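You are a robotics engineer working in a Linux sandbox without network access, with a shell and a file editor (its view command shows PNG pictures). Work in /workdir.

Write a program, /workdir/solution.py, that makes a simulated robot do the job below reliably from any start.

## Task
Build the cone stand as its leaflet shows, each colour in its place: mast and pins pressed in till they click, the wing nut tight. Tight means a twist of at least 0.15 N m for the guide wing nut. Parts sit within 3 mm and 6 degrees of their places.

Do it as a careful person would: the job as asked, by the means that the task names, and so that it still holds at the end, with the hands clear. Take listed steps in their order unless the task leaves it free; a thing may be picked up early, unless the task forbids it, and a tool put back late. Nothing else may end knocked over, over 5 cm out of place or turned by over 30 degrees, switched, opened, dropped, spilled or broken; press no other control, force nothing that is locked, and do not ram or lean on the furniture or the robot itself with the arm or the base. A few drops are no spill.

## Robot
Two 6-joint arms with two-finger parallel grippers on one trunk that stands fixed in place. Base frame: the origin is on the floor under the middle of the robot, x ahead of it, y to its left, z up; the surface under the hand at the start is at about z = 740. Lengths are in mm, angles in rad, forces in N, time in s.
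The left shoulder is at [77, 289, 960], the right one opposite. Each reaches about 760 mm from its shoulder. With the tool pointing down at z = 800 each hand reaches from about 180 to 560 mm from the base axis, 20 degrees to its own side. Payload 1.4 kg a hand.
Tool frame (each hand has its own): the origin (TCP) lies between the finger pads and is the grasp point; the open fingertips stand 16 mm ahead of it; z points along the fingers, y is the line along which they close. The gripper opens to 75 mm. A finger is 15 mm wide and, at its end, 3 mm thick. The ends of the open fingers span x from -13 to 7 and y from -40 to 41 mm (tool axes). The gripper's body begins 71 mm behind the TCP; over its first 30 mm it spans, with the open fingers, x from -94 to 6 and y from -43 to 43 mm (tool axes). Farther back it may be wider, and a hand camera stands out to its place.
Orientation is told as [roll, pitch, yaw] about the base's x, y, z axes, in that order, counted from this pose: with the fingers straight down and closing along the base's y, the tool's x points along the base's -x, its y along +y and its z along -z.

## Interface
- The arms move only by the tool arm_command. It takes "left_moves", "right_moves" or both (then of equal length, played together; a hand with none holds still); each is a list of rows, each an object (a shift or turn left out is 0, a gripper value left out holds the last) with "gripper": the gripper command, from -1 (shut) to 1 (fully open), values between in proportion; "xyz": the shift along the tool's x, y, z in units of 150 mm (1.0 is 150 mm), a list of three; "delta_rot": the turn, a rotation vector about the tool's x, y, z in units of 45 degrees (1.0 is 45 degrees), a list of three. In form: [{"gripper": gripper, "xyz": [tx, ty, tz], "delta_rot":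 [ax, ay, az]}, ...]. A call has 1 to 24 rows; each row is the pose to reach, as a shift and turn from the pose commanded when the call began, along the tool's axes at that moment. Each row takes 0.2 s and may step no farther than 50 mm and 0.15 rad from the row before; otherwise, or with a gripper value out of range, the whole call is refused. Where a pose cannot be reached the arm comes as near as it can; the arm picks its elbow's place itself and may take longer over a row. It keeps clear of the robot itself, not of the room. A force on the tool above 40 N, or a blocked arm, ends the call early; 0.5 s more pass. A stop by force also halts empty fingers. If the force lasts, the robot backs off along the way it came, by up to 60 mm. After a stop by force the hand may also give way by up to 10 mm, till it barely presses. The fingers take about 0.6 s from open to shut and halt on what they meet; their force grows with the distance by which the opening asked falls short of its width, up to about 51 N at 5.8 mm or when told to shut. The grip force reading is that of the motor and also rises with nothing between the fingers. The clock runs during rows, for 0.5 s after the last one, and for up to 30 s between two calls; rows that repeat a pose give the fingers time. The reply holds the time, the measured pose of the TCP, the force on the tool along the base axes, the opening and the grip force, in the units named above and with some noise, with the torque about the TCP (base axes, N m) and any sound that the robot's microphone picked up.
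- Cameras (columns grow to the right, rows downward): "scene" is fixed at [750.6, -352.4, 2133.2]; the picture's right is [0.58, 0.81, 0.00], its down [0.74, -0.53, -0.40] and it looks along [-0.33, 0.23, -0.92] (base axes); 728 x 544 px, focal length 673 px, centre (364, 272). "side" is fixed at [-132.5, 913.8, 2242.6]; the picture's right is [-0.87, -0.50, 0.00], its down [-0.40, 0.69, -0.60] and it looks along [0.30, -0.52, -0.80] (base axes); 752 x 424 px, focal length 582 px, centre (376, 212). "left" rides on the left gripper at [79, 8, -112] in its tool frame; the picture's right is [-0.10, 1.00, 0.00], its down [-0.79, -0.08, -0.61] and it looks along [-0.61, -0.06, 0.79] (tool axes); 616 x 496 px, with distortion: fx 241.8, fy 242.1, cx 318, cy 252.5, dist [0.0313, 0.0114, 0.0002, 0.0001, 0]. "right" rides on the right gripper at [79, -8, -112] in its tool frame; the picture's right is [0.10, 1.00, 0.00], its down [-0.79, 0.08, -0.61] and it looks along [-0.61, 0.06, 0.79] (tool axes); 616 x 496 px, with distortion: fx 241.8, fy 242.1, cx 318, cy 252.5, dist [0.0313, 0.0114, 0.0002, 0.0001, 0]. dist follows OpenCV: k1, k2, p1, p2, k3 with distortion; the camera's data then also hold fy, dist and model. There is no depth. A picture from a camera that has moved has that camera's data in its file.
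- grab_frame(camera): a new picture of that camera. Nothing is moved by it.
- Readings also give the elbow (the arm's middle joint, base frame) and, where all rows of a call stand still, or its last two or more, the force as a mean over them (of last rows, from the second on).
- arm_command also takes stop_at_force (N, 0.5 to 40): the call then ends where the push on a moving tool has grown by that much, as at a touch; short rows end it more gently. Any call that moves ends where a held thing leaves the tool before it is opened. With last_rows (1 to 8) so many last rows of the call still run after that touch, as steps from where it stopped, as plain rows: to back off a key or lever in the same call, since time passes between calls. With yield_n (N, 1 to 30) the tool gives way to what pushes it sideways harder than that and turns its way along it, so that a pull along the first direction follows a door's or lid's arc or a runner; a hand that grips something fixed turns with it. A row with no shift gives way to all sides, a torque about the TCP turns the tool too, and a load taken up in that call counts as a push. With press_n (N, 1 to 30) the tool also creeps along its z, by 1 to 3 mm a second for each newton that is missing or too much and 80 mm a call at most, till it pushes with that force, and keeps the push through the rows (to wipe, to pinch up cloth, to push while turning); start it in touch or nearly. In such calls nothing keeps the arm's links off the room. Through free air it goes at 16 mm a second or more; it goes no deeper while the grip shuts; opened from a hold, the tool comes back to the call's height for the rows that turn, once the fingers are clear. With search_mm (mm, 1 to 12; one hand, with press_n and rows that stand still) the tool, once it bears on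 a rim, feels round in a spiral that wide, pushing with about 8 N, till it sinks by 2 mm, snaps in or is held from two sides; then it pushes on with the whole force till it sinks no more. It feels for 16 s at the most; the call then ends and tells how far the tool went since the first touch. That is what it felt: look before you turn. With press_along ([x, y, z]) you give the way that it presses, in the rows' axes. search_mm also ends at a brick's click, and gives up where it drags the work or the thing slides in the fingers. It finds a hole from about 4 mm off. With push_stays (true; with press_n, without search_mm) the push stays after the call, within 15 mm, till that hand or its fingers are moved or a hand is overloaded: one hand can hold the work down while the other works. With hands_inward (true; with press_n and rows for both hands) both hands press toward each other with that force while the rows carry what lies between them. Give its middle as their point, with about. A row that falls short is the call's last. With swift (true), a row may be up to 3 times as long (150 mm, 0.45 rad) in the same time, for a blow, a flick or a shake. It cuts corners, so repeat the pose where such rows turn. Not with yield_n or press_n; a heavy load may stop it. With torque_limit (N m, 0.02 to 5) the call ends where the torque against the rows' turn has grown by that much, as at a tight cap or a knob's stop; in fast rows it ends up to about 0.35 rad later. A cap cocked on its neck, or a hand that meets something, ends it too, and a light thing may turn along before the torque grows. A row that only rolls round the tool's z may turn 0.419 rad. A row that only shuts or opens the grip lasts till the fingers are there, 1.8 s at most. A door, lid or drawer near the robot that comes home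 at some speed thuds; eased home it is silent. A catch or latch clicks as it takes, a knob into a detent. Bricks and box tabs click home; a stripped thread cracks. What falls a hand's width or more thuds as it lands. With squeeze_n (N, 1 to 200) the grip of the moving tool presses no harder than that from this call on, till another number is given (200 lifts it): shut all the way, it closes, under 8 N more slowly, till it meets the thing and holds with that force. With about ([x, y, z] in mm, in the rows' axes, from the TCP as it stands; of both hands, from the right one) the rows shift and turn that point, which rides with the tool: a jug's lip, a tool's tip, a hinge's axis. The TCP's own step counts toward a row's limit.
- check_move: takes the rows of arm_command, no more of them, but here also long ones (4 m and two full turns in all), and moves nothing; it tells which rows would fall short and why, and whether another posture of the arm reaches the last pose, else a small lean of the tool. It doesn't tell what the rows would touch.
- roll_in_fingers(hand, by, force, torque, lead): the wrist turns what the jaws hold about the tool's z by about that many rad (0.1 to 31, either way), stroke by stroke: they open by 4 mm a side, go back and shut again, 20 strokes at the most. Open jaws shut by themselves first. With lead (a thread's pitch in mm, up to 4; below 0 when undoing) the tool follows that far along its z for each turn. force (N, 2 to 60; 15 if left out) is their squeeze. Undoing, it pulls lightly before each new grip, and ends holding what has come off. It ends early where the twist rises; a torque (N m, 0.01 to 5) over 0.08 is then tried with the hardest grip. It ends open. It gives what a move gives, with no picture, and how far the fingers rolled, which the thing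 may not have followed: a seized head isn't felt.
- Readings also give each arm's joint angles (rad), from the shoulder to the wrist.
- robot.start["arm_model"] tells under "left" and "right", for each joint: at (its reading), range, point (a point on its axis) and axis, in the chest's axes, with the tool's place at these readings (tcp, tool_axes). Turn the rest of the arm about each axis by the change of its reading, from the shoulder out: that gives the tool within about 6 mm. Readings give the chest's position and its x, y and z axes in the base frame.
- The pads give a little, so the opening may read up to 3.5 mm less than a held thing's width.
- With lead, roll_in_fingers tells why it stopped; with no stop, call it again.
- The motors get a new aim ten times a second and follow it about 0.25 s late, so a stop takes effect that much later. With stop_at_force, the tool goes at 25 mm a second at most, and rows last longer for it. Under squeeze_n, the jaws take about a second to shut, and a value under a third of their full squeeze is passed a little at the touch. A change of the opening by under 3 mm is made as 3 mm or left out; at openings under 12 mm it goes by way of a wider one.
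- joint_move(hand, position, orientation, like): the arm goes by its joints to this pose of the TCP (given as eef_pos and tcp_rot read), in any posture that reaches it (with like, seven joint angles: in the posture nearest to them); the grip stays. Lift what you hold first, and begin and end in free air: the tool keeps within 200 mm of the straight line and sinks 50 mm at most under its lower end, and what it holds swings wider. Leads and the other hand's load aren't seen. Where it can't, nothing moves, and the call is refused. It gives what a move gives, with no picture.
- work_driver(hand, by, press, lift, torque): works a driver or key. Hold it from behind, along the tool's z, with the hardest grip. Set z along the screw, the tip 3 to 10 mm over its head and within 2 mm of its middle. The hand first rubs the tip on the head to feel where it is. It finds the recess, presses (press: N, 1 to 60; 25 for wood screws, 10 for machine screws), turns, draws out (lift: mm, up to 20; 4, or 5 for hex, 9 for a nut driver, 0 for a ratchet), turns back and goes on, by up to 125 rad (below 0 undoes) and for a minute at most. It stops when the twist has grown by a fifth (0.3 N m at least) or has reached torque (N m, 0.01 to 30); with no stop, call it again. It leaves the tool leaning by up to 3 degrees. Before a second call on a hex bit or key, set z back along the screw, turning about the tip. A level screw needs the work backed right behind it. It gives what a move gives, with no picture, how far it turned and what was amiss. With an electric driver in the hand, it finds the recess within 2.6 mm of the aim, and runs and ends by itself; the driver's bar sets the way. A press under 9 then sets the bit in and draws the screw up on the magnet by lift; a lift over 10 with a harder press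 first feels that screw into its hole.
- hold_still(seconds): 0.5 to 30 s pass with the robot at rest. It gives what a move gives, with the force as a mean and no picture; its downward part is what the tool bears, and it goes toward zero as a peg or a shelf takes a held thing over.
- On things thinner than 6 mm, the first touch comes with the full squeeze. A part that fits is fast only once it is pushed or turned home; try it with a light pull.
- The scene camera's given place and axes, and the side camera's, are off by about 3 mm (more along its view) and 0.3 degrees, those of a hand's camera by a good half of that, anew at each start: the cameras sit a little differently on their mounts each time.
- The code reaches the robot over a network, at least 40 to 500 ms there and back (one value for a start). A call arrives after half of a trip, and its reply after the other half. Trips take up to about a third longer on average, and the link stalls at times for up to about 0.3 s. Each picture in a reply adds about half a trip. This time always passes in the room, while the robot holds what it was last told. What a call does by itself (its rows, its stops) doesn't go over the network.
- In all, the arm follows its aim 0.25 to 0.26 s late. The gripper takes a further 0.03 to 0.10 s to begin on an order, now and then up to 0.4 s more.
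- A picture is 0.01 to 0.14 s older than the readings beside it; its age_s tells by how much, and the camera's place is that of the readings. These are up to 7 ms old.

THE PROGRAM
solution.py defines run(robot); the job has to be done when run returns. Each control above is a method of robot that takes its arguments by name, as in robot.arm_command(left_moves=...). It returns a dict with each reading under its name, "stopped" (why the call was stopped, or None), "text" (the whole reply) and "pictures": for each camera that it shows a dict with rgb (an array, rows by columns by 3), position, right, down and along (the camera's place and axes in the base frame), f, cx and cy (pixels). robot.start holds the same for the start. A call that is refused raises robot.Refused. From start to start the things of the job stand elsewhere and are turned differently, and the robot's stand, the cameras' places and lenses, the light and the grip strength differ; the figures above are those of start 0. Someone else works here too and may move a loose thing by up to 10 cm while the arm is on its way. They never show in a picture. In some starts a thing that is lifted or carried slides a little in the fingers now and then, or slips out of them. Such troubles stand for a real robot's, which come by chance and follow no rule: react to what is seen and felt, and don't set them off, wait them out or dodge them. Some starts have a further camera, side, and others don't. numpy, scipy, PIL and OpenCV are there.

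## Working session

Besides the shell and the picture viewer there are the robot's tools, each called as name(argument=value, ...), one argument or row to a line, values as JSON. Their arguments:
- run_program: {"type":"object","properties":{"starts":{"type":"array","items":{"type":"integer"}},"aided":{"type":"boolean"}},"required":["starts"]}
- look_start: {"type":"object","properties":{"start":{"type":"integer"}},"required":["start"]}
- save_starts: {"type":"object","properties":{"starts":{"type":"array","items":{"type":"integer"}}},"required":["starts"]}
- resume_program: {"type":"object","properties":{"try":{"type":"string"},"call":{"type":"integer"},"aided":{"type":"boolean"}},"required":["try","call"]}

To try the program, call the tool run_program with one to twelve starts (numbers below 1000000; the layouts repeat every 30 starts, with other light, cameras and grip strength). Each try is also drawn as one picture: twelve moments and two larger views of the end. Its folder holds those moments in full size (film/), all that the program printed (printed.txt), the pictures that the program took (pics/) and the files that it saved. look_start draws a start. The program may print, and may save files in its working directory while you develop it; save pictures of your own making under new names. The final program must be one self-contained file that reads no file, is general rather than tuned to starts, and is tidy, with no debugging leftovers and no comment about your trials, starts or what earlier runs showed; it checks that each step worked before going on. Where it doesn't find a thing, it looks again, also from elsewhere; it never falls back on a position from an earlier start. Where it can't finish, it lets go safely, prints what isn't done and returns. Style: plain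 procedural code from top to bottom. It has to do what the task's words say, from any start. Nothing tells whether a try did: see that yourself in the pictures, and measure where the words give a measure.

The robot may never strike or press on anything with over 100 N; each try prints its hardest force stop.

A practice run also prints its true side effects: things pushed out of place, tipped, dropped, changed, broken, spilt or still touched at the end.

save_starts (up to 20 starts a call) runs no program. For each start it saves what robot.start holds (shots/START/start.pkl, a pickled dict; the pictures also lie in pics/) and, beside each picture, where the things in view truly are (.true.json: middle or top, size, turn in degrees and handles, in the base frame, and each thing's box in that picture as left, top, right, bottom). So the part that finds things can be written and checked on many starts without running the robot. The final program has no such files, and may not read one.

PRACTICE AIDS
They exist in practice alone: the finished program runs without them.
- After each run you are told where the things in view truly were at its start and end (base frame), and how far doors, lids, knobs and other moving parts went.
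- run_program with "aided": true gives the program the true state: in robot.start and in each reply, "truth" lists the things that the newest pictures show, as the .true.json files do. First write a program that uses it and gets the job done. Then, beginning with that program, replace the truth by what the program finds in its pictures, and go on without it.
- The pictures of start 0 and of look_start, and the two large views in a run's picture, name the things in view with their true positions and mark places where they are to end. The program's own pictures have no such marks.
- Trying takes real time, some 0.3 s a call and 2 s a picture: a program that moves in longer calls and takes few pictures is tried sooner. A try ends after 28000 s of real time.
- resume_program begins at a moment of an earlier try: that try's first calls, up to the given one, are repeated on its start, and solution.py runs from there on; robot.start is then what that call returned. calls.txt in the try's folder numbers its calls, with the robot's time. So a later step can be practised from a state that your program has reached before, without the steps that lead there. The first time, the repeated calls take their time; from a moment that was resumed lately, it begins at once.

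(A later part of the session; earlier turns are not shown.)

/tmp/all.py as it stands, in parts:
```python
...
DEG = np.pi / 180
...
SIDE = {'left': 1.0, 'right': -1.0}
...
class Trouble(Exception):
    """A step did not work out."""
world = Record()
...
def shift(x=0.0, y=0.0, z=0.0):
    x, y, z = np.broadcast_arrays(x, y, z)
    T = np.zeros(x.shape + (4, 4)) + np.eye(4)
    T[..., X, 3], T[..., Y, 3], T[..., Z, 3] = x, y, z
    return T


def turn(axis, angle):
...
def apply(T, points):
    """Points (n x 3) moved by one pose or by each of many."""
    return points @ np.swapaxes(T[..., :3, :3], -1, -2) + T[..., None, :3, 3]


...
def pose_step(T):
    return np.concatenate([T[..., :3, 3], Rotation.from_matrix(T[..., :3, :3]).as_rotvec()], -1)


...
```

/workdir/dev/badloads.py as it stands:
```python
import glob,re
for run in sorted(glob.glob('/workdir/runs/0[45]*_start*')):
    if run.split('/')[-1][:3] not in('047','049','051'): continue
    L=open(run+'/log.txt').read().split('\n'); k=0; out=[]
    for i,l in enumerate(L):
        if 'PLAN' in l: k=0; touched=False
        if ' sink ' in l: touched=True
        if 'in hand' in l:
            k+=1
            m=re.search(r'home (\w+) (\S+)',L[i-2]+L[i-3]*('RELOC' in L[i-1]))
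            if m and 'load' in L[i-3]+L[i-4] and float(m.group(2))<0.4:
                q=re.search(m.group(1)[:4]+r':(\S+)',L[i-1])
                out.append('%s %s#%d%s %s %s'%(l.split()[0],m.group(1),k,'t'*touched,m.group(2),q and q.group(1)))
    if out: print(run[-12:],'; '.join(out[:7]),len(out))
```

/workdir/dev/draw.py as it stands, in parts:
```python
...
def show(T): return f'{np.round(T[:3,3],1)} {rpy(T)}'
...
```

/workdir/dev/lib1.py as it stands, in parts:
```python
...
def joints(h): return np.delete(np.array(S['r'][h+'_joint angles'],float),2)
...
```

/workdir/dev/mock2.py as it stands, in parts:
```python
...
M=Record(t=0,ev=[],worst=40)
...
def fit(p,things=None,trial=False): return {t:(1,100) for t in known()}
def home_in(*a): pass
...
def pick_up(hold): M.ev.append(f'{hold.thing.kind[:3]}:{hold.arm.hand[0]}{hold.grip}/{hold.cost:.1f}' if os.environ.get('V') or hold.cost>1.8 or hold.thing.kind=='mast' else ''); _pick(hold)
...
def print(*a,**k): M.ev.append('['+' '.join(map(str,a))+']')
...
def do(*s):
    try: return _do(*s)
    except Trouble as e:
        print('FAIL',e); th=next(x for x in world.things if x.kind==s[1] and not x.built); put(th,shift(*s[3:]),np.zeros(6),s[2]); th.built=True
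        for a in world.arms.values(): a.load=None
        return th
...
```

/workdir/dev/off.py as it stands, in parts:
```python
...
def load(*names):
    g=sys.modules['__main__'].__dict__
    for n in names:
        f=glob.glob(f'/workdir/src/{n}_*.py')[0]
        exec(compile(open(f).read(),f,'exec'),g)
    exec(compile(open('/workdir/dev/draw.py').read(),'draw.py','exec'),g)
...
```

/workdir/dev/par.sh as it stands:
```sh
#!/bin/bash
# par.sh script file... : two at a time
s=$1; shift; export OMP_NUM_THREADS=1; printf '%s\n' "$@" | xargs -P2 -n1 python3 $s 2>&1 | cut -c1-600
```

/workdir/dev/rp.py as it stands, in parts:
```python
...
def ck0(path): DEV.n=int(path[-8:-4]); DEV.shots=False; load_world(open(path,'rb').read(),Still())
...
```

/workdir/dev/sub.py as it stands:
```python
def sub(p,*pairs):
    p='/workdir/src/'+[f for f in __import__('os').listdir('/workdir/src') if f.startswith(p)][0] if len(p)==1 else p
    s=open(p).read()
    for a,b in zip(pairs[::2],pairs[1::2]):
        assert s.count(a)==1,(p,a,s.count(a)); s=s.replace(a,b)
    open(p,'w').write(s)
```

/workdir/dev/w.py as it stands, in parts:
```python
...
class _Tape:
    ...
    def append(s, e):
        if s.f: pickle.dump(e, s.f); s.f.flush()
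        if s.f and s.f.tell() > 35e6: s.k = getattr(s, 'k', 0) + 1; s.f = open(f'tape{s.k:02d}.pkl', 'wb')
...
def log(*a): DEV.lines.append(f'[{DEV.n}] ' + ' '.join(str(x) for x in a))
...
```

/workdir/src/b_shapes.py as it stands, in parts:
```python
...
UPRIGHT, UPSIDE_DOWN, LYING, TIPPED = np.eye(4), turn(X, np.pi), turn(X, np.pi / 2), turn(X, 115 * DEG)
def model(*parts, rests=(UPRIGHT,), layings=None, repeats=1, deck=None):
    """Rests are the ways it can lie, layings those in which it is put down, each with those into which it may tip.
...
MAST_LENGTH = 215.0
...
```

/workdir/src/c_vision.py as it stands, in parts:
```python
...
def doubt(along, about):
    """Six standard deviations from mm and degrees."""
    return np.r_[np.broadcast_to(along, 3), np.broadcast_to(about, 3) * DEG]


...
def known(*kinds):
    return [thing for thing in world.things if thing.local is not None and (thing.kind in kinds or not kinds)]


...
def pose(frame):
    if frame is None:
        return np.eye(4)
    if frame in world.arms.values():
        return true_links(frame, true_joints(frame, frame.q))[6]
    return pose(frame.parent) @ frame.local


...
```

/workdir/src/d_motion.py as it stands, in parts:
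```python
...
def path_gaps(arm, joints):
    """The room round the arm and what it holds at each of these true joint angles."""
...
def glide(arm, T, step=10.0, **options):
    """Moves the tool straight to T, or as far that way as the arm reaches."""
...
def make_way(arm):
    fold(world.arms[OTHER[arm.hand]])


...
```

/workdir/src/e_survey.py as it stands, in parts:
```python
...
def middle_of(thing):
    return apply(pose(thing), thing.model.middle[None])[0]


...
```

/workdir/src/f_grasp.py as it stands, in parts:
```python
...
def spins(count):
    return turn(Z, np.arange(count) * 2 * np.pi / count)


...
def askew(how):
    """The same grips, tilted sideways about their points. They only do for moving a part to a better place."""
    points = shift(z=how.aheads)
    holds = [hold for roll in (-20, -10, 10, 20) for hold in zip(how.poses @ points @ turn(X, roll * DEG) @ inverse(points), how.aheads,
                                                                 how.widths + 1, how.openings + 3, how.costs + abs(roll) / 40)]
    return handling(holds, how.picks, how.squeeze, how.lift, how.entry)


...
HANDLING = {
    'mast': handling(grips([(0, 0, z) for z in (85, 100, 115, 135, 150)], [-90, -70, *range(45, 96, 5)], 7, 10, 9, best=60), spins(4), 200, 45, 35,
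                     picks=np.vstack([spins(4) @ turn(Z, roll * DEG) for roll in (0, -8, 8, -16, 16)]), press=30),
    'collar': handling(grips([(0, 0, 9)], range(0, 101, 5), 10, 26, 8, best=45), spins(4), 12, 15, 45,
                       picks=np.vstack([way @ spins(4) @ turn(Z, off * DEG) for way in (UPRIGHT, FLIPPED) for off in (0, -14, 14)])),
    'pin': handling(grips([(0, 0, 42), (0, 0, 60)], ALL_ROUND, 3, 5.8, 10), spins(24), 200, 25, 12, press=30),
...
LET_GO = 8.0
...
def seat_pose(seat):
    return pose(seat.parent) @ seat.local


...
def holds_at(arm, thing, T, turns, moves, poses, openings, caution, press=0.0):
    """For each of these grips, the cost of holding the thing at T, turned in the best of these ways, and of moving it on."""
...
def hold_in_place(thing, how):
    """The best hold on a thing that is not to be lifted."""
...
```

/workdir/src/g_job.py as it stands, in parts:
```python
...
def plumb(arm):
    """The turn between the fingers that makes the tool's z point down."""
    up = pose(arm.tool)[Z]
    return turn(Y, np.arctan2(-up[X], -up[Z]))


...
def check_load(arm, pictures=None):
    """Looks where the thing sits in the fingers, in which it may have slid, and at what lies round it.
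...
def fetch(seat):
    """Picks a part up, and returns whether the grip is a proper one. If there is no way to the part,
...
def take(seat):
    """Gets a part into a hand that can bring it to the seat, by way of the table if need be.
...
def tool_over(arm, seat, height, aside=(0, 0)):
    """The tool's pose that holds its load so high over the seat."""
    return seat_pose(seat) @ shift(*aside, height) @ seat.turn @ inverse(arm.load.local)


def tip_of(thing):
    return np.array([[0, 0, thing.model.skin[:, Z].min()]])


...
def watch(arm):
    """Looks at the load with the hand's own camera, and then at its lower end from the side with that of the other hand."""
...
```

```bash
cd /workdir; sed -n 400,740p src/c_vision.py; python3 dev/badloads.py | cut -c1-260
```

```text
def edge_match(picture, shape, poses, blur=0):
    """For each pose, up to 1, whether the shape's edges are there."""
    views = inverse(picture.pose) @ poses
    samples, facing = outline(shape, inverse(views)[:, :3, 3], 1 + len(shape.edges) // 160)
    points = apply(views, samples[..., :3])
    pixels = project(picture, points)
    along = project(picture, apply(views, samples[..., :3] + samples[..., 3:])) - pixels
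    length = np.linalg.norm(along, axis=-1) + 1e-6
    edge = read_at(grain(picture, blur), pixels)
    agrees = (edge[..., 0] * (along[..., 1] ** 2 - along[..., 0] ** 2) - 2 * edge[..., 1] * along[..., 0] * along[..., 1])
    weight = facing * np.sqrt(length)
    counts = weight * in_sight(picture, points, pixels) * ~read_at(picture.taken, pixels)
    return np.sum(counts * np.clip(agrees / length ** 2, -0.3, 1), 1) / (weight.sum(1) + 1e-6)


def mark_taken(picture, things):
    """Marks the pixels that these things account for. A deck stays free but for its edges."""
    taken = np.zeros(picture.depth.shape, np.uint8)
    for thing in things:
        view = inverse(picture.pose) @ pose(thing)
        if thing.model.deck:
            samples, facing = outline(thing.model, inverse(view)[:3, 3])
            ends = apply(view, samples[facing, None, :3] + samples[facing, None, 3:] * np.array([[-0.5], [0.5]]))
            cv2.polylines(taken, project(picture, ends[ends[:, 0, Z] > 20]).round().astype(np.int32), False, 1, 2)
        margin = 8 * (thing.kind in ROUGH if picture.name == 'scene' else thing.kind == 'trunk')
        for _, corners in thing.model.solids[bool(thing.model.deck):]:
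            points = apply(view, corners + margin * np.sign(corners - corners.mean(0)))
            if points[:, Z].min() > 20:
                hull = cv2.convexHull(project(picture, points).round().astype(np.int32))
                cv2.fillConvexPoly(taken, hull, 1)
                cv2.polylines(taken, [hull], True, 1, 2)
    picture.taken = taken > 0


def blur_for(picture, place, spread):
    """The blur that suits a search with this spread in mm."""
    pixels = spread * picture.lens.f[0] / np.linalg.norm(place - picture.pose[:3, 3])
    return (0, 1, 2, 4, 8)[np.searchsorted((1.2, 2.5, 5, 10), pixels)]


def match(pictures, shape, poses, spread=0.0):
    scores = 0
    for picture in pictures:
        blur = blur_for(picture, poses[0, :3, 3], spread)
        scores += in_lots(lambda lot: 0.5 * colour_match(picture, shape, lot, blur // 2) + edge_match(picture, shape, lot, blur), poses)
    return scores / len(pictures)


def climb(score, spread, rounds=6, count=120):
    """The step, drawn ever more narrowly from this spread (a matrix), that scores best."""
    best = np.zeros(len(spread))
    for scale in np.geomspace(1, 0.06, rounds):
        steps = best + scale * world.random.normal(size=(count, spread.shape[1])) @ spread.T
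        steps[0] = best
        scores = score(steps, scale)
        order = np.argsort(-scores)
        best = steps[order[:1 if scale < 0.07 else 4]].mean(0)
    return best, scores[order[0]]


def root(cov):
    values, vectors = np.linalg.eigh(cov)
    return vectors * np.sqrt(np.maximum(values, 0))


def nudge(rows, step):
    """Corrects the filter's values, not its doubts, so that these rows make that step."""
    correct(world.cov @ rows.T @ np.linalg.lstsq(rows @ world.cov @ rows.T, step, rcond=1e-12)[0])


def aim_roughly(picture):
    """Finds the pose of a camera that may be off by many pixels."""
    rows = sway(picture.camera)
    spread = root(rows @ world.cov @ rows.T)
    angle = np.linalg.norm(spread[3:5]) + np.linalg.norm(spread[:2]) / 400
    if angle * picture.lens.f[0] < 5:
        return
    mark_taken(picture, ())
    marks = [(thing, inverse(picture.pose) @ pose(thing)) for thing in known()
             if thing.kind not in ('table', 'pin', 'washer', 'nut') and thing.model.paint]

    def score(steps, scale):
        cameras = picture.pose @ inverse(step_pose(steps))
        return sum(match([picture], thing.model, cameras @ view, 0.6 * scale * angle * np.linalg.norm(view[:3, 3]))
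                   for thing, view in marks)

    nudge(rows, climb(score, spread, rounds=7, count=200)[0])
    picture.pose = pose(picture.camera)


def home_in(thing, pictures, sigmas, about=np.eye(4)):
    """If the thing matches the pictures clearly better close by, moves it there and loosens its pose. Returns the best match."""
    start = pose(thing) @ about
    for picture in pictures:
        mark_taken(picture, ())
    reach = np.linalg.norm(sigmas[:3]) + 0.5 * np.linalg.norm(sigmas[3:]) * thing.model.radius

    def score(steps, scale):
        return (match(pictures, thing.model, start @ step_pose(steps) @ inverse(about), 0.4 * reach * scale)
                - 0.004 * np.sum(np.square(steps / (sigmas + 1e-9)), 1))

    step, best = climb(score, np.diag(sigmas), rounds=8)
    gain = best - score(np.zeros((1, 6)), 0.06)[0]
    log('  home', thing.kind, '%.2f gain %.2f' % (best, gain), step / doubt(1, 1))
    if gain > 0.08:
        thing.local = thing.local @ about @ step_pose(step) @ inverse(about)
        loosen(thing, 0.6 * sigmas, about)
    return best


def edge_peaks(picture, pixels, normals, reach):
    """Offsets and strengths of the three clearest edges along each normal."""
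    steps = np.arange(-2 * reach - 4, 2 * reach + 5) * 0.5
    profile = 0
    for aside in (-1, 0, 1):
        at = (pixels[:, None] + steps[:, None] * normals[:, None] + aside * normals[:, None, ::-1] * (-1, 1)).astype(np.float32)
        profile = profile + cv2.remap(picture.rgb, at[..., 0], at[..., 1], cv2.INTER_CUBIC, borderMode=cv2.BORDER_REPLICATE) / 3
    taps = np.arange(-3, 4) * 0.5
    kernel = taps * np.exp(-taps ** 2 / 0.845)
    slope = np.linalg.norm(cv2.filter2D(profile, -1, (kernel / (kernel @ taps))[None].astype(np.float32)), axis=2)[:, 3:-3]
    before, here, after = slope[:, :-2], slope[:, 1:-1], slope[:, 2:]
    peaks = np.where((here > before) & (here >= after), here, 0)
    offsets = steps[4:-4] + 0.25 * (before - after) / np.minimum(before - 2 * here + after, -1e-6)
    order = np.argsort(-peaks, 1)[:, :3]
    return np.take_along_axis(offsets, order, 1), np.take_along_axis(peaks, order, 1)


def trace(sight):
    """Pixels, normals and weights of a sight's samples, and how they move with the thing's pose."""
    view = sight.view @ step_pose(sight.step)
    points = sight.samples[:, :3]
    seen = apply(view, points)
    pixels = project(sight.picture, seen)
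    along = project(sight.picture, apply(view, points + sight.samples[:, 3:])) - pixels
    normals = unit(along[:, ::-1] * (1, -1))
    moves = np.stack([np.sum((project(sight.picture, seen + 0.01 * axis) - pixels) * normals, 1) / 0.01
                      for axis in view[:3, :3].T], 1)
    sight.pixels, sight.normals, sight.weights = pixels, normals, np.minimum(np.linalg.norm(along, axis=1) / 2, 1)
    sight.moves = np.hstack([moves, np.cross(points, moves)])


def sights_of(picture, things):
    """The edges that the picture should show, thing by thing."""
    eye = picture.pose[:3, 3]
    marks = [(thing, pose(thing), sway(thing), np.eye(4)) for thing in things]
    arm = world.arms.get(picture.name)
    if arm and not arm.load and arm.opening > 20:
        marks += [(tip, pose(arm.tool), sway(arm.tool), tip.local) for tip in arm.fingers]
    sights = []
    for thing, T, rows, inner in marks:
        view = inverse(picture.pose) @ T
        samples, facing = outline(thing.model, inverse(view @ inner)[:3, 3])
        samples = np.hstack([apply(inner, samples[:, :3]), samples[:, 3:] @ inner[:3, :3].T])
        if thing.kind != 'finger':
            seen = apply(view, samples[:, :3])
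            facing &= in_sight(picture, seen, project(picture, seen)) & (abs(apply(T, samples[:, :3])[:, Z] - TABLE + 14) > 15.3)
        if facing.sum() >= 8:
            sights.append(Record(picture=picture, thing=thing, view=view, samples=samples[facing], step=np.zeros(6),
                                 rows=rows - carry_over(view) @ sway(picture.camera), points=apply(T, samples[facing, :3])))
    if not sights:
        return []
    points = np.vstack([sight.points for sight in sights])
    covered = np.any([hidden_by(thing, eye, points, 0.4) for thing in known()], 0)
    for sight, lost in zip(sights, np.split(covered, np.cumsum([len(sight.points) for sight in sights]))):
        sight.samples = sight.samples[~lost]
    return [sight for sight in sights if len(sight.samples) >= 8]


def sight_floor(sight):
    """The doubt that stays however many samples agree, since light and blur shift whole edges."""
    centre = sight.samples[:, :3].mean(0)
    ray = centre - inverse(sight.view)[:3, 3]
    distance = np.linalg.norm(ray)
    spread = sight.pixels - sight.pixels.mean(0)
    size, width = np.sqrt(np.mean(spread ** 2)) + 1, np.mean(abs(np.sum(spread * sight.normals, 1))) + 1
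    axes = shift(*centre)
    axes[:3, :3] = np.linalg.svd(ray[None])[2][::-1].T
    axes[:3, X] *= np.linalg.det(axes[:3, :3])
    across = distance / sight.picture.lens.f[0]
    floor = carry_over(inverse(axes)) * 0.2 * np.array([across, across, distance / width, 2 / size, 2 / size, 0.7 / size])
    return floor @ floor.T


def fit(pictures, things=None, trial=False):
    """Fits the filter to pictures of one moment, unless it is a trial. Returns for each thing how well and how much it was seen."""
    things = known() if things is None else things
    sights = [sight for picture in pictures for sight in sights_of(picture, [t for t in things if t.kind not in ROUGH])]
    if not sights:
        return {}
    rows = np.vstack([sight.rows for sight in sights])
    prior = rows @ world.cov @ rows.T
    for i, sight in enumerate(sights):
        sight.block = slice(6 * i, 6 * i + 6)
        trace(sight)
        prior[sight.block, sight.block] += sight_floor(sight)
        sight.spread = np.sqrt(np.sum(sight.moves @ prior[sight.block, sight.block] * sight.moves, 1)).clip(0.5, 5)
        sight.trusted = True
    scales = [scale for scale in (1, 0.6, 0.35, 0.2) if scale * max(sight.spread.max() for sight in sights) > 0.8] + [0, 0]
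    for last, scale in enumerate(scales, 1 - len(scales)):
        for sight in sights:
            trace(sight)
            sight.kernel = np.maximum(scale * sight.spread, 0.55)[:, None]
            offsets, strengths = edge_peaks(sight.picture, sight.pixels, sight.normals, int(2 * sight.kernel.max() + 1.5))
            sight.offsets = offsets + (sight.moves @ sight.step)[:, None]
            sight.merits = np.clip((strengths - 3) / 10, 0, 1) * strengths / np.maximum(strengths[:, :1], 1e-6)
        for _ in range(3):
            certainty, pull = np.zeros(prior.shape), np.zeros(len(prior))
            for sight in sights:
                odds = sight.merits * np.exp(-0.5 * ((sight.offsets - (sight.moves @ sight.step)[:, None]) / sight.kernel) ** 2)
                odds /= odds.sum(1, keepdims=True) + 0.1
                sight.quality = odds.sum(1) @ sight.weights / (sight.weights.sum() + 1e-6)
                sight.trusted &= last < 0 or sight.quality > 0.33
                weights = sight.trusted * 0.3 * sight.weights / sight.kernel[:, 0] ** 2
                certainty[sight.block, sight.block] = sight.moves.T @ (sight.moves * (weights * odds.sum(1))[:, None])
                pull[sight.block] = sight.moves.T @ (weights * np.sum(odds * sight.offsets, 1))
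            system = np.eye(len(prior)) + certainty @ prior
            lever = np.linalg.solve(system, pull)
            for sight in sights:
                sight.step = prior[sight.block] @ lever
    if not trial:
        gain = world.cov @ rows.T
        correct(gain @ lever)
        world.cov -= gain @ np.linalg.solve(system, certainty) @ gain.T
        world.cov = (world.cov + world.cov.T) / 2
    verdicts = {}
    for picture in pictures:
        picture.pose, picture.sights = pose(picture.camera), [sight for sight in sights if sight.picture is picture]
    for sight in sights:
        good, amount = verdicts.get(sight.thing, (0, 0))
        verdicts[sight.thing] = (good + sight.quality * sight.weights.sum(), amount + sight.weights.sum())
    return {thing: (good / (amount + 1e-6), amount) for thing, (good, amount) in verdicts.items()}


ROUGH = ('table', 'leaflet', 'neighbours', 'trunk')


# ---------------------------------------------------------------- searching

def floor_under(points, without=None):
    """The height of the table, or of the deck that lies on it, under these points."""
    height = np.full(points.shape[:-1], TABLE)
    for thing in known():
        if thing.model.deck and thing is not without:
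            half_x, half_y, top = thing.model.deck
            local = apply(inverse(pose(thing)), points)
            height = np.where((abs(local[..., X]) < half_x) & (abs(local[..., Y]) < half_y), TABLE + top, height)
    return height


def laid_down(thing, poses):
    """The poses, raised or lowered till the thing touches what is under it."""
    skin = apply(poses, thing.model.skin)
    floor = TABLE if thing.model.deck or thing.kind in ROUGH else floor_under(skin, thing)
    return shift(z=np.max(floor - skin[..., Z], -1) - 30 * (thing.kind == 'table')) @ poses


def on_table(points, beyond=0.0):
    local = apply(inverse(pose(known('table')[0])), points)
    return (abs(local[..., X] - 415) < 407 + beyond) & (abs(local[..., Y] + 437) < 429 + beyond)


def search(thing, pictures, centre, radius, rests=None, yaws=None, seeds=6):
    """Looks for the thing lying about. Returns guesses (score, pose, doubts), the best one first."""
    shape = thing.model
    centred = shift(*-shape.middle)
    pitch = float(np.clip(shape.radius / 9, 3, 12)) if thing.kind not in ('mast', 'guide', 'rack', 'pin') else 5.0
    x, y = np.meshgrid(*[np.arange(-r, r + 1, pitch) for r in np.broadcast_to(radius, 2)])
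    places = np.c_[x.ravel(), y.ravel(), 0 * x.ravel()] + (*centre[:2], 0)
    fixture = shape.deck or thing.kind in ROUGH
    places = places if fixture else places[on_table(places, 30 * (pictures[-1].name != 'scene'))]
    places[:, Z] = TABLE if fixture else floor_under(places, thing)
    for picture in pictures:
        mark_taken(picture, [other for other in known() if other is not thing and other.kind not in ('table', 'neighbours')
                             and not (other.kind == 'rack' and thing.kind in ('mast', 'guide'))])
    found = []
    for rest in (shape.rests if rests is None else rests) if len(places) else ():
        period = 2 * np.pi / (1 if abs(rest[Z, Z]) < 0.999 else shape.repeats or 1e9)
        turns = np.arange(0, period, np.clip(1.3 * pitch / shape.radius, 3 * DEG, 20 * DEG)) if yaws is None else yaws
        lying = shift(z=-apply(rest @ centred, shape.skin)[:, Z].min() - 30 * (thing.kind == 'table')) @ rest @ centred
        height = (lying @ np.r_[shape.middle, 1])[Z]
        fits = 0
        for picture in pictures:
            points = apply(inverse(picture.pose), places + (0, 0, height))
            pixels = project(picture, points)
            size = int(np.clip(0.3 * shape.radius * picture.lens.f[0] / np.abs(points[:, Z]).mean(), 2, 12))
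            hints = cv2.dilate(likeness(picture, next(iter(shape.paint)), 1) * ~picture.taken, np.ones((size, size)))
            fits = fits + read_at(hints, pixels) * in_sight(picture, points, pixels)
        likely = places if fixture else places[fits > 0.4 * fits.max()]
        likely = likely[world.random.permutation(len(likely))[:6000]]
        for yaw in turns if len(likely) else ():
            poses = shift(*likely.T) @ turn(Z, yaw) @ lying
            scores = in_lots(lambda lot: sum(colour_match(picture, shape, lot, blur_for(picture, likely[0], pitch / 2), 24)
                                             for picture in pictures), poses)
            poses = poses[np.argsort(-scores)[:30 + 8000 // len(turns)]]
            scores = match(pictures, shape, poses, pitch / 2)
            found += [(scores[i], poses[i].copy(), rest, height) for i in np.argsort(-scores)[:3 + 40 // len(turns)]]
    chosen = []
    for _, T, rest, height in sorted(found, key=lambda entry: -entry[0]):
        if len(chosen) < seeds and all(mismatch(shape, T, other) > 0.35 * min(shape.radius, 60) for other, _, _ in chosen):
            chosen.append((T, rest, height))
    return sorted((settle_guess(thing, pictures, *guess, pitch) for guess in chosen), key=lambda entry: -entry[0])


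def mismatch(shape, A, B):
    """How far apart two poses of a shape are."""
    return np.linalg.norm(apply(A, shape.skin[::5]) - apply(B, shape.skin[::5]), axis=1).mean()


def settle_guess(thing, pictures, T, rest, height, pitch):
    """Refines a guess. A thing may lean where it lies at the edge of a deck."""
    shape = thing.model
    middle = shift(*apply(T, shape.middle[None])[0])
    around = floor_under(apply(T, shape.skin[None] + 4 * round_about(4)[:, None]), thing)
    leans = np.ptp(around) > 0 and not shape.deck and thing.kind not in ('mast', *ROUGH)
    spread = doubt((0.7 * pitch, 0.7 * pitch, 0), (10 * leans, 10 * leans, np.clip(50 * pitch / shape.radius, 2, 12)))

    def poses(steps):
        return laid_down(thing, middle @ step_pose(steps) @ inverse(middle) @ T)

    def score(steps, scale):
        tried = poses(steps)
        centres = apply(tried, shape.middle[None])[:, 0]
        propped = np.maximum(centres[:, Z] - height - floor_under(centres, thing), 0) * leans
        unusual = 0.1 * (rest is not shape.rests[0] and thing.kind != 'nut')
        return match(pictures, shape, tried, 0.7 * pitch * scale) - unusual - 0.005 * propped - 0.08 * np.hypot(steps[:, 3], steps[:, 4])

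    step, best = climb(score, np.diag(spread), rounds=12 if leans else 6)
    tilted = np.hypot(step[3], step[4]) > 5 * DEG
    step[3:5] *= tilted
    T = poses(step[None])[0]
    lean = 6 if tilted else 3 if leans or thing.kind == 'nut' else 0.15
    sigmas = doubt((2, 2, 0.1 + lean / 4), (lean, lean, np.clip(150 / shape.radius, 1, 6)))
    return best, T, np.concatenate([np.sqrt(T[:3, :3].T ** 2 @ half ** 2) for half in (sigmas[:3], sigmas[3:])])
047_start121 [88] collar#1 0.16 0.65/118 1
047_start123 [526] pad#2 -0.37 0.12/11 1
047_start124 [309] dish#5t 0.28 0.66/35 1
047_start142 [869] nut#4 0.26 0.45/24 1
049_start150 [119] collar#1 0.22 0.78/90 1
049_start165 [913] guide#39t -0.19 0.44/233; [920] guide#40t -0.21 0.44/238; [926] guide#41t -0.20 0.46/239; [935] guide#42t -0.21 0.46/238; [936] guide#43t -0.21 0.46/239; [945] guide#45t -0.20 0.44/240; [954] guide#46t -0.22 0.46/240 12
049_start169 [716] nut#1 0.30 0.66/127 1
051_start161 [459] pad#4 -0.17 0.28/52; [469] pad#5t -0.26 0.45/52; [470] pad#6t -0.25 0.42/52; [472] pad#7t -0.20 0.54/14; [480] pad#8t -0.23 0.26/49 5
051_start170 [273] mast#35t 0.34 0.81/91 1
051_start171 [379] pad#4 0.29 0.14/70; [769] white#1 0.06 0.59/261 2
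051_start173 [118] collar#6t 0.39 0.83/32; [991] nut#4 0.29 0.50/85; [993] nut#5 0.27 0.43/56 3
051_start174 [817] guide#1 0.39 0.59/259 1
051_start179 [769] white#2 0.39 0.58/205; [822] washer#1 0.22 0.40/37; [825] washer#2 -0.17 0.26/34; [827] washer#3 -0.08 0.36/33; [835] washer#4t -0.11 0.34/33; [836] washer#5t -0.04 0.36/33; [843] washer#6t 0.08 0.42/36 20
```

```bash
cd /workdir; cat > /tmp/e.py <<'EOF'
import sys; sys.path.insert(0,'/workdir/dev')
from sub import sub
sub('f',
"""how.costs + abs(roll) / 40)]""","""how.costs + MAKESHIFT + abs(roll) / 40)]""",
'''"""The same grips, tilted sideways about their points. They only do for moving a part to a better place."""''',
'''"""The same grips, tilted sideways about their points."""''',
"""STEEP = range(-30, 66, 5)
""","""MAKESHIFT = 2.0  # a grip that costs this much only does for moving a part to a better place
STEEP = range(-30, 66, 5)
""",
"""9, 34.7, 6, (76, 104), 30, 0.3)""","""9, 34.7, 6, (78, 102), 30, MAKESHIFT)""",
"""(0, 180), 20, 3, LYING)""","""(0, 180), 20, MAKESHIFT + 1, LYING)""",
"""    return {hand: holds_at(arm, thing, seat_pose(seat), seat.turns[hand], seat.moves, how.poses, how.widths + LET_GO, caution, how.press)
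            for hand, arm in world.arms.items()}
""","""    holds = {}
    for hand, arm in world.arms.items():
        holds[hand] = holds_at(arm, thing, seat_pose(seat), seat.turns[hand], seat.moves, how.poses, how.widths + LET_GO, caution, how.press)
        holds[hand].costs[how.costs >= MAKESHIFT] = np.inf
    return holds
""")
sub('c',"load=None, grip_point","load=None, proper=True, grip_point")
sub('d',"np.array([1, 1.25, 1.6])","np.array([1, 1.25, 1.6, 2.1])",
"""    order = np.argsort(costs)[:200]
    for i in order[path_gaps(arm, joints[order]) > 25][:4]:
""","""    order = np.argsort(costs)[:400]
    gaps = path_gaps(arm, joints[order])
    costs[order] += np.clip(25 - gaps, 0, None) / 10
    for i in sorted(order[gaps > 15], key=costs.__getitem__)[:5]:
""")
sub('g',
"""        home_in(thing, pictures, doubt((1, 0.3, 3), (1.5 * rocking, 5, 1.5 * rocking)), gripped @ shift(*arm.grip_point) @ plumb(arm))
        if np.prod(fit(pictures[-1:], [thing], trial=True).get(thing, (0, 0))) < quality * amount:
            thing.local = kept
""","""        score = home_in(thing, pictures, doubt((1, 0.3, 3), (rocking, 5, rocking)), gripped @ shift(*arm.grip_point) @ plumb(arm))
        verdict = fit(pictures[-1:], [thing], trial=True).get(thing, (0, 0))
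        if np.prod(verdict) < quality * amount:
            thing.local = kept
        if thing.kind in ('pad', 'washer', 'nut') and len(pictures) == 1 and amount > 20 and world.variety < 1:
            if score < 0.3 and max(quality, verdict[0]) < 0.5:
                thing.local, arm.proper = kept, False
            arm.proper &= abs(pose_step(thing.local @ gripped)[4]) < 25 * DEG
""",
"rocking = min(1, 20 / thing.model.radius)","rocking = min(1.5, 30 / thing.model.radius)",
"""    arm.grip_point = np.array([0, 0, how.aheads[hold.grip]])
""","""    arm.grip_point, arm.proper = np.array([0, 0, how.aheads[hold.grip]]), how.costs[hold.grip] < MAKESHIFT
""",
'''    """Picks a part up, and returns whether the grip is a proper one. If there is no way to the part,
    the things there are looked for anew. Failing that, it is dragged closer or taken askew."""''',
'''    """Picks a part up. If there is no way to it, the things there are looked for anew.
    Failing that, it is dragged closer or taken askew."""''',
"""            pick_up(hold)
            return True
""","""            return pick_up(hold)
""",
"""            pick_up(hold_in_place(parts[0], askew(HANDLING[seat.kind])))
            return False
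""","""            return pick_up(hold_in_place(parts[0], askew(HANDLING[seat.kind])))
""",
"""        glide(arm, shift(z=wanted - middle_of(thing)[Z]) @ pose(arm.tool), 5)
        check_load(arm)
""","""        glide(arm, shift(z=wanted - middle_of(thing)[Z]) @ pose(arm.tool), 5)
        check_load(arm)
    return arm
""",
"""        proper = any(arm.load for arm in world.arms.values()) or fetch(seat)
        arm = next(arm for arm in world.arms.values() if arm.load)
        onward = proper and""","""        arm = next((arm for arm in world.arms.values() if arm.load), None) or fetch(seat)
        onward = arm.proper and""",
"if proper and not hold","if arm.proper and not hold",
"""    for above, slack in ((8, 3.0), (4, HANDLING[seat.kind].slack)):
        check_load(arm)
""","""    for above, slack in ((8, 3.0), (4, HANDLING[seat.kind].slack)):
        check_grip(arm, seat)
""",
"""def hover(arm, seat):""",'''def check_grip(arm, seat):
    """Looks at the load, and from the side too if it has slid. One that no longer sits well is lifted clear, to be taken anew."""
    before = apply(arm.load.local, tip_of(arm.load))
    check_load(arm)
    if arm.proper and np.linalg.norm(apply(arm.load.local, tip_of(arm.load)) - before) > 3:
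        log('SLID')
        watch(arm)
        make_way(arm)
    if not arm.proper:
        draw_out(arm, seat, 35)
        raise Trouble(f'the {seat.kind} sits badly in the fingers')


def hover(arm, seat):''',
"""def draw_out(arm, seat):
    glide(arm, shift(z=HANDLING[seat.kind].entry + 12 -""","""def draw_out(arm, seat, spare=12):
    glide(arm, shift(z=HANDLING[seat.kind].entry + spare -""",
"""        glide(arm, tool_over(arm, low, 11), 8)
        check_load(arm)
""","""        glide(arm, tool_over(arm, low, 11), 8)
        check_grip(arm, low)
""")
EOF
python3 /tmp/e.py; grep -n "layings\|'nut'" src/b_shapes.py | cut -c1-220; cat dev/cks2.txt | wc -l; head -3 dev/cks2.txt; cat dev/mock2.py
```

```text
99:def model(*parts, rests=(UPRIGHT,), layings=None, repeats=1, deck=None):
100:    """Rests are the ways it can lie, layings those in which it is put down, each with those into which it may tip.
119:                  layings=layings or [rests[:1]])
138:                 round_hole(11.8, 115), bulk(cone(0, 27, 11, 27, 'cream')), rests=rests, layings=[[rest] for rest in rests], repeats=0)
196:                    rests=(UPRIGHT, LYING), layings=[[UPRIGHT], [LYING]], repeats=4),
206:                    rests=(UPRIGHT, turn(X, 97 * DEG), UPSIDE_DOWN), layings=[[UPRIGHT], [turn(X, 97 * DEG)]], repeats=0),
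212:    'nut': model(cone(0, 7.1, 8.2, 7.1, 'chrome', bore=3.1), round_hole(3.1, 0, -1), round_hole(3.1, 8.2),
215:                 layings=[[UPRIGHT], [LYING, TIPPED]],
19
/workdir/runs/035_start0/ck_0019.bin
/workdir/runs/029_start1/ck_0019.bin
/workdir/runs/036_start62/ck_0018.bin
"""kinematic mock of the whole job on surveyed worlds: mock2.py ck.bin ..."""
import sys; sys.path.insert(0,'/workdir/dev'); import rp, time, traceback
DEV.shots=False
M=Record(t=0,ev=[],worst=40)
def checkpoint(name=''): pass
def play(arm,joints,opening=None,touching=False,**o):
    if opening is not None: arm.opening=opening
    if not arm.load and len(joints)<30:
        g=hand_gaps(arm,true_links(arm,joints[-1:])[6]@arm.tool.local,arm.opening).min()
        if g<-1.5: M.ev.append('gap%.0f'%g)
    arm.q=readings_for(arm,joints[-1]); M.t+=0.2*len(joints)+0.9; return {'stopped':None,'text':''}
def push(arm,force,drop=0): world.clicks+=force>15; M.t+=1.5; return {'stopped':None,'text':''}
def set_grip(arm,opening,rows=1,**o): arm.opening=opening or arm.width; M.t+=2
def photograph(*n): M.t+=1; return [Record()]
def review(p): return set(known())
def fit(p,things=None,trial=False): return {t:(1,100) for t in known()}
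def home_in(*a): pass
def aim_roughly(p): pass
def match_ends(*a): pass
def mark_taken(*a): pass
def colour_match(*a): return [1]
def examine(thing,point,radius):
    M.ev.append('STOP')
    if not look_from_near(point,150): M.ev.append('nolook')
    return True
def hunt(thing,everywhere): return False
def guide_skew(p): return 0
def screw_on(seat):
    nut=next(x for x in world.things if x.kind=='nut'); put(nut,seat.local,np.zeros(6),seat.parent)
    a,p,y=plan_strokes(nut,seat); M.ev.append('strokes%d'%len(y)); straighten(seat); return nut
def check_mast(m): pass
def find_load(*a): pass
_pick=pick_up
def pick_up(hold): M.ev.append(f'{hold.thing.kind[:3]}:{hold.arm.hand[0]}{hold.grip}/{hold.cost:.1f}' if os.environ.get('V') or hold.cost>1.8 or hold.thing.kind=='mast' else ''); _pick(hold)
import builtins
def print(*a,**k): M.ev.append('['+' '.join(map(str,a))+']')
_do=do
def do(*s):
    try: return _do(*s)
    except Trouble as e:
        print('FAIL',e); th=next(x for x in world.things if x.kind==s[1] and not x.built); put(th,shift(*s[3:]),np.zeros(6),s[2]); th.built=True
        for a in world.arms.values(): a.load=None
        return th
for path in sys.argv[1:]:
    ck0(path); world.variety=0; world.clicks=0; world.slip=None; world.shyness=0; M.ev=[]; M.t=0; t0=time.time()
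    for x in world.things: x.last_seen=None; x.perch=None; x.misses=0; x.caught=False
    for a in world.arms.values(): a.grip_point=np.zeros(3); a.droop=np.zeros(6)
    build()
    builtins.print(path.split('/')[-2],'cpu %.0f robot %.0f'%(time.time()-t0,M.t),' '.join(e for i,e in enumerate(M.ev) if e and e not in M.ev[max(0,i-1):i]),flush=True)
```

```bash
cd /workdir; sed -n 208,218p src/b_shapes.py | cut -c1-200; grep -n "TIPPED =" src/b_shapes.py; python3 - <<'EOF'
s=open('/workdir/dev/mock2.py').read()
s=s[:s.index('for path in sys.argv')]+'''
def screw_on(seat):
    seat.turns = dict.fromkeys(SIDE, spins(36))
    seat.moves = [shift(z=8), shift(z=21), turn(Z, -20 * DEG) @ shift(z=5), turn(Z, -40 * DEG) @ shift(z=5)]
    take(seat); return 1
_lay=lay_down
def lay_down(arm,T): M.ev.append('lay z%.2f at %.0f,%.0f'%(T[2,2],T[0,3],T[1,3])); return _lay(arm,T)
for path in sys.argv[1:]:
    ck0(path); M.ev=[]; M.t=0; t0=time.time()
    n=known('nut')
    if not n: builtins.print(path,'no nut'); continue
    M.ev.append(show(pose(n[0])))
    do(screw_on,'nut',known('mast')[0],0,0,MAST_LENGTH+14)
    builtins.print(path.split('/')[-2],'cpu %.0f'%(time.time()-t0),' '.join(M.ev),flush=True)
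'''
open('/workdir/dev/mock_nut.py','w').write(s)
EOF
for r in runs/04[79]_start* runs/051_start*; do grep -H "PLAN nut" $r/log.txt | head -1 | cut -c1-120; done | awk '{print}' | head -40; grep -n "def ck0" -A12 dev/rp.py; grep -n "def ck(" -A10 dev/rp.py
```

```text
    'guide': model(box((-81.8, -68.2), (-108, 108), (0.2, 7.8), 'cream'), box((-68.2, -10), (-6, 6), (0, 8), 'cream', hidden=(1, 3)),
                   box((-10, 10), (-10, 10), (0, 12), 'cream'), square_hole(3.65, 12), square_hole(3.65, 0, -1),
                   *[moved(shift(-75, y), round_hole(4.7, 8.5)) for y in PIN_PLACES]),
    'washer': model(cone(0, 9, 2, 9, 'brass', bore=3, rims=(1,)), round_hole(3, 2), repeats=0),
    'nut': model(cone(0, 7.1, 8.2, 7.1, 'chrome', bore=3.1), round_hole(3.1, 0, -1), round_hole(3.1, 8.2),
                 *[moved(turn(Z, a), prism(WING, -2.25, 2.25, 'chrome', hidden=(5,))) for a in (0, np.pi)],
                 halo(23, 15, 0), moved(shift(z=10) @ LYING, halo(24, 17, 0)), repeats=2,
                 layings=[[UPRIGHT], [LYING, TIPPED]],
                 rests=(LYING, UPRIGHT, TIPPED, UPSIDE_DOWN, *LYING @ turn(Z, np.array([-16, -8, 8, 16]) * DEG))),
    'finger': finger(),
    'trunk': model(bulk(box((-80, 160), (-427, 427), (795, 856), 'black')), bulk(box((-90, -5), (-42, 42), (850, 1900), 'black'))),
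96:UPRIGHT, UPSIDE_DOWN, LYING, TIPPED = np.eye(4), turn(X, np.pi), turn(X, np.pi / 2), turn(X, 115 * DEG)
runs/047_start121/log.txt:[739] PLAN nut ('right', 68, '4.3', '[ 555.5 -490.2  759.9] [178.8  13.9 151.3]')
runs/047_start123/log.txt:[1015] PLAN nut ('right', 6, '2.1', '[ 253.4 -543.4  753.5] [179.3  57.  165.3]')
runs/047_start124/log.txt:[838] PLAN nut ('right', 16, '2.4', '[ 537.  -334.9  770.5] [164.3 -19.7  58.5]')
runs/047_start126/log.txt:[774] PLAN nut ('right', 17, '1.8', '[ 371.  -323.8  757.6] [ 179.2  -11.  -153.8]')
runs/047_start128/log.txt:[841] PLAN nut ('left', 20, '2.8', '[ 307.4 -167.5  765. ] [-179.2   -8.1 -150.1]')
runs/047_start134/log.txt:[743] PLAN nut ('right', 18, '2.2', '[ 242.9 -389.6  757.9] [176.6  -4.7 168. ]')
runs/047_start142/log.txt:[820] PLAN nut ('left', 58, '4.3', '[ 315.8 -224.2  759.9] [-178.6   29.3  147.5]')
runs/047_start147/log.txt:[747] PLAN nut ('right', 23, '2.4', '[ 636.9 -399.8  756.9] [ 179.5   48.3 -137.8]')
runs/049_start150/log.txt:[828] PLAN nut ('right', 21, '2.5', '[ 509.  -401.6  756.2] [-179.5    1.6  159. ]')
runs/049_start152/log.txt:[739] PLAN nut ('right', 90, '4.2', '[ 478.7 -435.   768.3] [-179.8   12.7 -168.4]')
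runs/049_start155/log.txt:[695] PLAN nut ('right', 18, '1.8', '[ 295.  -231.9  757.6] [-177.7   -0.8 -176.1]')
runs/049_start157/log.txt:[842] PLAN nut ('right', 16, '2.0', '[ 234.9 -444.5  757.4] [177.6 -20.7 -99.7]')
runs/049_start159/log.txt:[977] PLAN nut ('right', 75, '5.8', '[ 240.9 -303.2  761.3] [176.1   2.6 172.1]')
runs/049_start162/log.txt:[895] PLAN nut ('right', 79, '4.0', '[ 528.  -331.   766.5] [-179.3   33.4 -176.8]')
runs/049_start163/log.txt:[784] PLAN nut ('left', 17, '1.9', '[270.6 -63.4 756.8] [179.1 -11.1 168.4]')
runs/049_start165/log.txt:[1056] PLAN nut ('right', 15, '1.9', '[ 567.6 -517.5  756.4] [179.  -29.7  36.7]')
runs/049_start166/log.txt:[783] PLAN nut None
runs/049_start167/log.txt:[997] PLAN nut ('right', 66, '2.0', '[ 334.7 -378.2  765.8] [-176.7  -21.6  174.8]')
runs/049_start168/log.txt:[889] PLAN nut ('right', 65, '2.7', '[ 354.4 -295.6  764.6] [-174.9  -31.6   80.6]')
runs/049_start169/log.txt:[706] PLAN nut ('right', 4, '2.5', '[ 415.5 -468.9  756.2] [178.8  42.8 173. ]')
runs/051_start160/log.txt:[838] PLAN nut ('right', 56, '2.0', '[ 307.2 -479.4  763.8] [179.7 -16.9  22.2]')
runs/051_start170/log.txt:[951] PLAN nut ('right', 65, '2.6', '[ 487.4 -254.   764.8] [-176.4  -31.1   59. ]')
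runs/051_start173/log.txt:[927] PLAN nut ('right', 65, '2.4', '[ 502.7 -225.7  764.9] [-176.2  -29.7   96.4]')
runs/051_start174/log.txt:[907] PLAN nut ('right', 17, '2.0', '[ 410.5 -530.9  757.2] [-178.1   -9.8   65.1]')
runs/051_start175/log.txt:[785] PLAN nut ('right', 5, '2.7', '[ 315.6 -424.6  756.7] [ 175.9   49.7 -163.1]')
runs/051_start176/log.txt:[700] PLAN nut ('right', 45, '2.3', '[ 298.4 -202.2  757.7] [-177.6    0.9 -174.8]')
runs/051_start178/log.txt:[742] PLAN nut ('right', 42, '3.1', '[ 270.6 -270.6  758.2] [175.  -31.9  85.7]')
runs/051_start179/log.txt:[1116] PLAN nut ('right', 15, '1.7', '[ 312.  -235.   757.5] [177.1 -29.9 -84. ]')
runs/051_start182/log.txt:[775] PLAN nut ('right', 68, '2.4', '[ 485.1 -444.1  765. ] [-177.7   -1.1  102.7]')
runs/051_start198/log.txt:[1163] PLAN nut ('right', 64, '2.1', '[ 355.1 -304.3  764. ] [-176.9  -36.4   82.4]')
31:def ck0(path): DEV.n=int(path[-8:-4]); DEV.shots=False; load_world(open(path,'rb').read(),Still())
32-''',g)
24:def ck(path):
25-    run=os.path.dirname(path); n=int(path[-8:-4]); t=Tape(run,n); DEV.n=n; load_world(open(path,'rb').read(),Spy(t)); os.makedirs('/tmp/rp',exist_ok=True); os.chdir('/tmp/rp'); return t
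26-def out(): print('\\n'.join(l[:230] for l in DEV.lines)); DEV.lines.clear()
27-''',g)
28-exec('''
29-class Still:
30-    Refused=Refused; start={}
31-def ck0(path): DEV.n=int(path[-8:-4]); DEV.shots=False; load_world(open(path,'rb').read(),Still())
32-''',g)
```

```bash
cd /workdir; L=""; for r in 047_start121 047_start142 049_start167 049_start168 051_start160 051_start170 051_start173 051_start182 051_start198 049_start159 049_start162 049_start152 047_start124 047_start128; do n=$(grep "done washer" runs/$r/log.txt | head -1 | sed 's/^\[\([0-9]*\)\].*/\1/'); L="$L /workdir/runs/$r/ck_$(printf %04d $n).bin"; done; echo $L > dev/cks_nut.txt; time V=1 dev/par.sh dev/mock_nut.py $L
```

```text
/workdir/runs/047_start142/ck_0807.bin no nut
/workdir/runs/047_start121/ck_0729.bin no nut
/workdir/runs/049_start168/ck_0879.bin no nut
/workdir/runs/049_start167/ck_0955.bin no nut
/workdir/runs/051_start170/ck_0941.bin no nut
/workdir/runs/051_start160/ck_0829.bin no nut
/workdir/runs/051_start173/ck_0917.bin no nut
/workdir/runs/051_start182/ck_0765.bin no nut
/workdir/runs/051_start198/ck_1153.bin no nut
/workdir/runs/049_start159/ck_0967.bin no nut
/workdir/runs/049_start162/ck_0884.bin no nut
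/workdir/runs/049_start152/ck_0727.bin no nut
/workdir/runs/047_start124/ck_0829.bin no nut
/workdir/runs/047_start128/ck_0829.bin no nut
real	0m2.559s
user	0m4.497s
sys	0m0.432s
```

```bash
cd /workdir; sed -n 1,23p dev/rp.py; grep -n "def checkpoint" -A14 dev/w.py; grep -n "def load_world" -A14 dev/w.py
```

```text
"""offline: load sources + wrapper; ck(path) restores a checkpoint; Tape replays a run"""
import sys,glob,os,pickle
g=sys.modules['__main__'].__dict__
for f in sorted(glob.glob('/workdir/src/[a-z]_*.py'))+['/workdir/dev/draw.py','/workdir/dev/w.py']:
    exec(compile(open(f).read(),f,'exec'),g)
exec('''
class Refused(Exception): pass
class Done(BaseException): pass
def untape(rep):
    if isinstance(rep,str): raise Refused(rep)
    return {**rep,'pictures':{c:{**p,'rgb':cv2.imdecode(p['rgb'],1)} for c,p in rep.get('pictures',{}).items()}}
class Tape:
    Refused=Refused
    def __init__(s,run,at=None):
        s.start,s.saved,s.tape=__import__('tape').read_tape(run); s.first=s.saved[0] if s.saved else 0; s.i=0 if at is None else at-s.first
    def reply(s,n): return untape(s.tape[n-1-s.first][2])
    def picture(s,n):
        (name,data),=s.reply(n)['pictures'].items(); return develop(name,data)
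    def __getattr__(s,name):
        def call(**k):
            if s.i>=len(s.tape) or s.tape[s.i][0]!=name: print('tape ends/diverges at',s.i+s.first+1,name); raise Done
            s.i+=1; return untape(s.tape[s.i-1][2])
        return call
28:def checkpoint(name=''):
29-    open(f'ck_{DEV.n:04d}.bin', 'wb').write(dump_world()); log('CHECKPOINT', name, 'cpu %.0f wall %.0f' % (time.process_time() - DEV.t0, time.time() - DEV.w0), 'MB', __import__('resource').getrusage(0).ru_maxrss // 1024); flush()
30-def flush():
31-    open('log.txt', 'w').write('\n'.join(DEV.lines) + '\n')
32-class Spy:
33-    def __init__(s, r): s.r, s.start, s.Refused = r, r.start, r.Refused
34-    def __getattr__(s, name):
35-        def call(**k):
36-            DEV.n += 1
37-            if DEV.n > getattr(DEV, 'cap', 1150): raise RuntimeError('call cap')
38-            try: rep = getattr(s.r, name)(**k)
39-            except s.Refused as e:
40-                log('REFUSED', name, e); DEV.tape.append((name, k, str(e))); raise
41-            DEV.truth = rep.get('truth', DEV.truth)
42-            DEV.tape.append((name, k, {a: ({c: {**p, 'rgb': cv2.imencode('.png', p['rgb'], [cv2.IMWRITE_PNG_COMPRESSION, 1])[1]} for c, p in v.items()} if a == 'pictures' else v) for a, v in rep.items()}))
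19:def load_world(data, robot):
20-    u = _U(io.BytesIO(zlib.decompress(data))); u.robot = robot; world.__dict__.clear(); world.__dict__.update(u.load())
21-class _Tape:
22-    f = None
23-    def append(s, e):
24-        if s.f: pickle.dump(e, s.f); s.f.flush()
25-        if s.f and s.f.tell() > 35e6: s.k = getattr(s, 'k', 0) + 1; s.f = open(f'tape{s.k:02d}.pkl', 'wb')
26-DEV = Record(n=0, lines=[], tape=_Tape(), shots=True, truth=None, t0=time.process_time(), last=None, w0=time.time())
27-def log(*a): DEV.lines.append(f'[{DEV.n}] ' + ' '.join(str(x) for x in a))
28-def checkpoint(name=''):
29-    open(f'ck_{DEV.n:04d}.bin', 'wb').write(dump_world()); log('CHECKPOINT', name, 'cpu %.0f wall %.0f' % (time.process_time() - DEV.t0, time.time() - DEV.w0), 'MB', __import__('resource').getrusage(0).ru_maxrss // 1024); flush()
30-def flush():
31-    open('log.txt', 'w').write('\n'.join(DEV.lines) + '\n')
32-class Spy:
33-    def __init__(s, r): s.r, s.start, s.Refused = r, r.start, r.Refused
```

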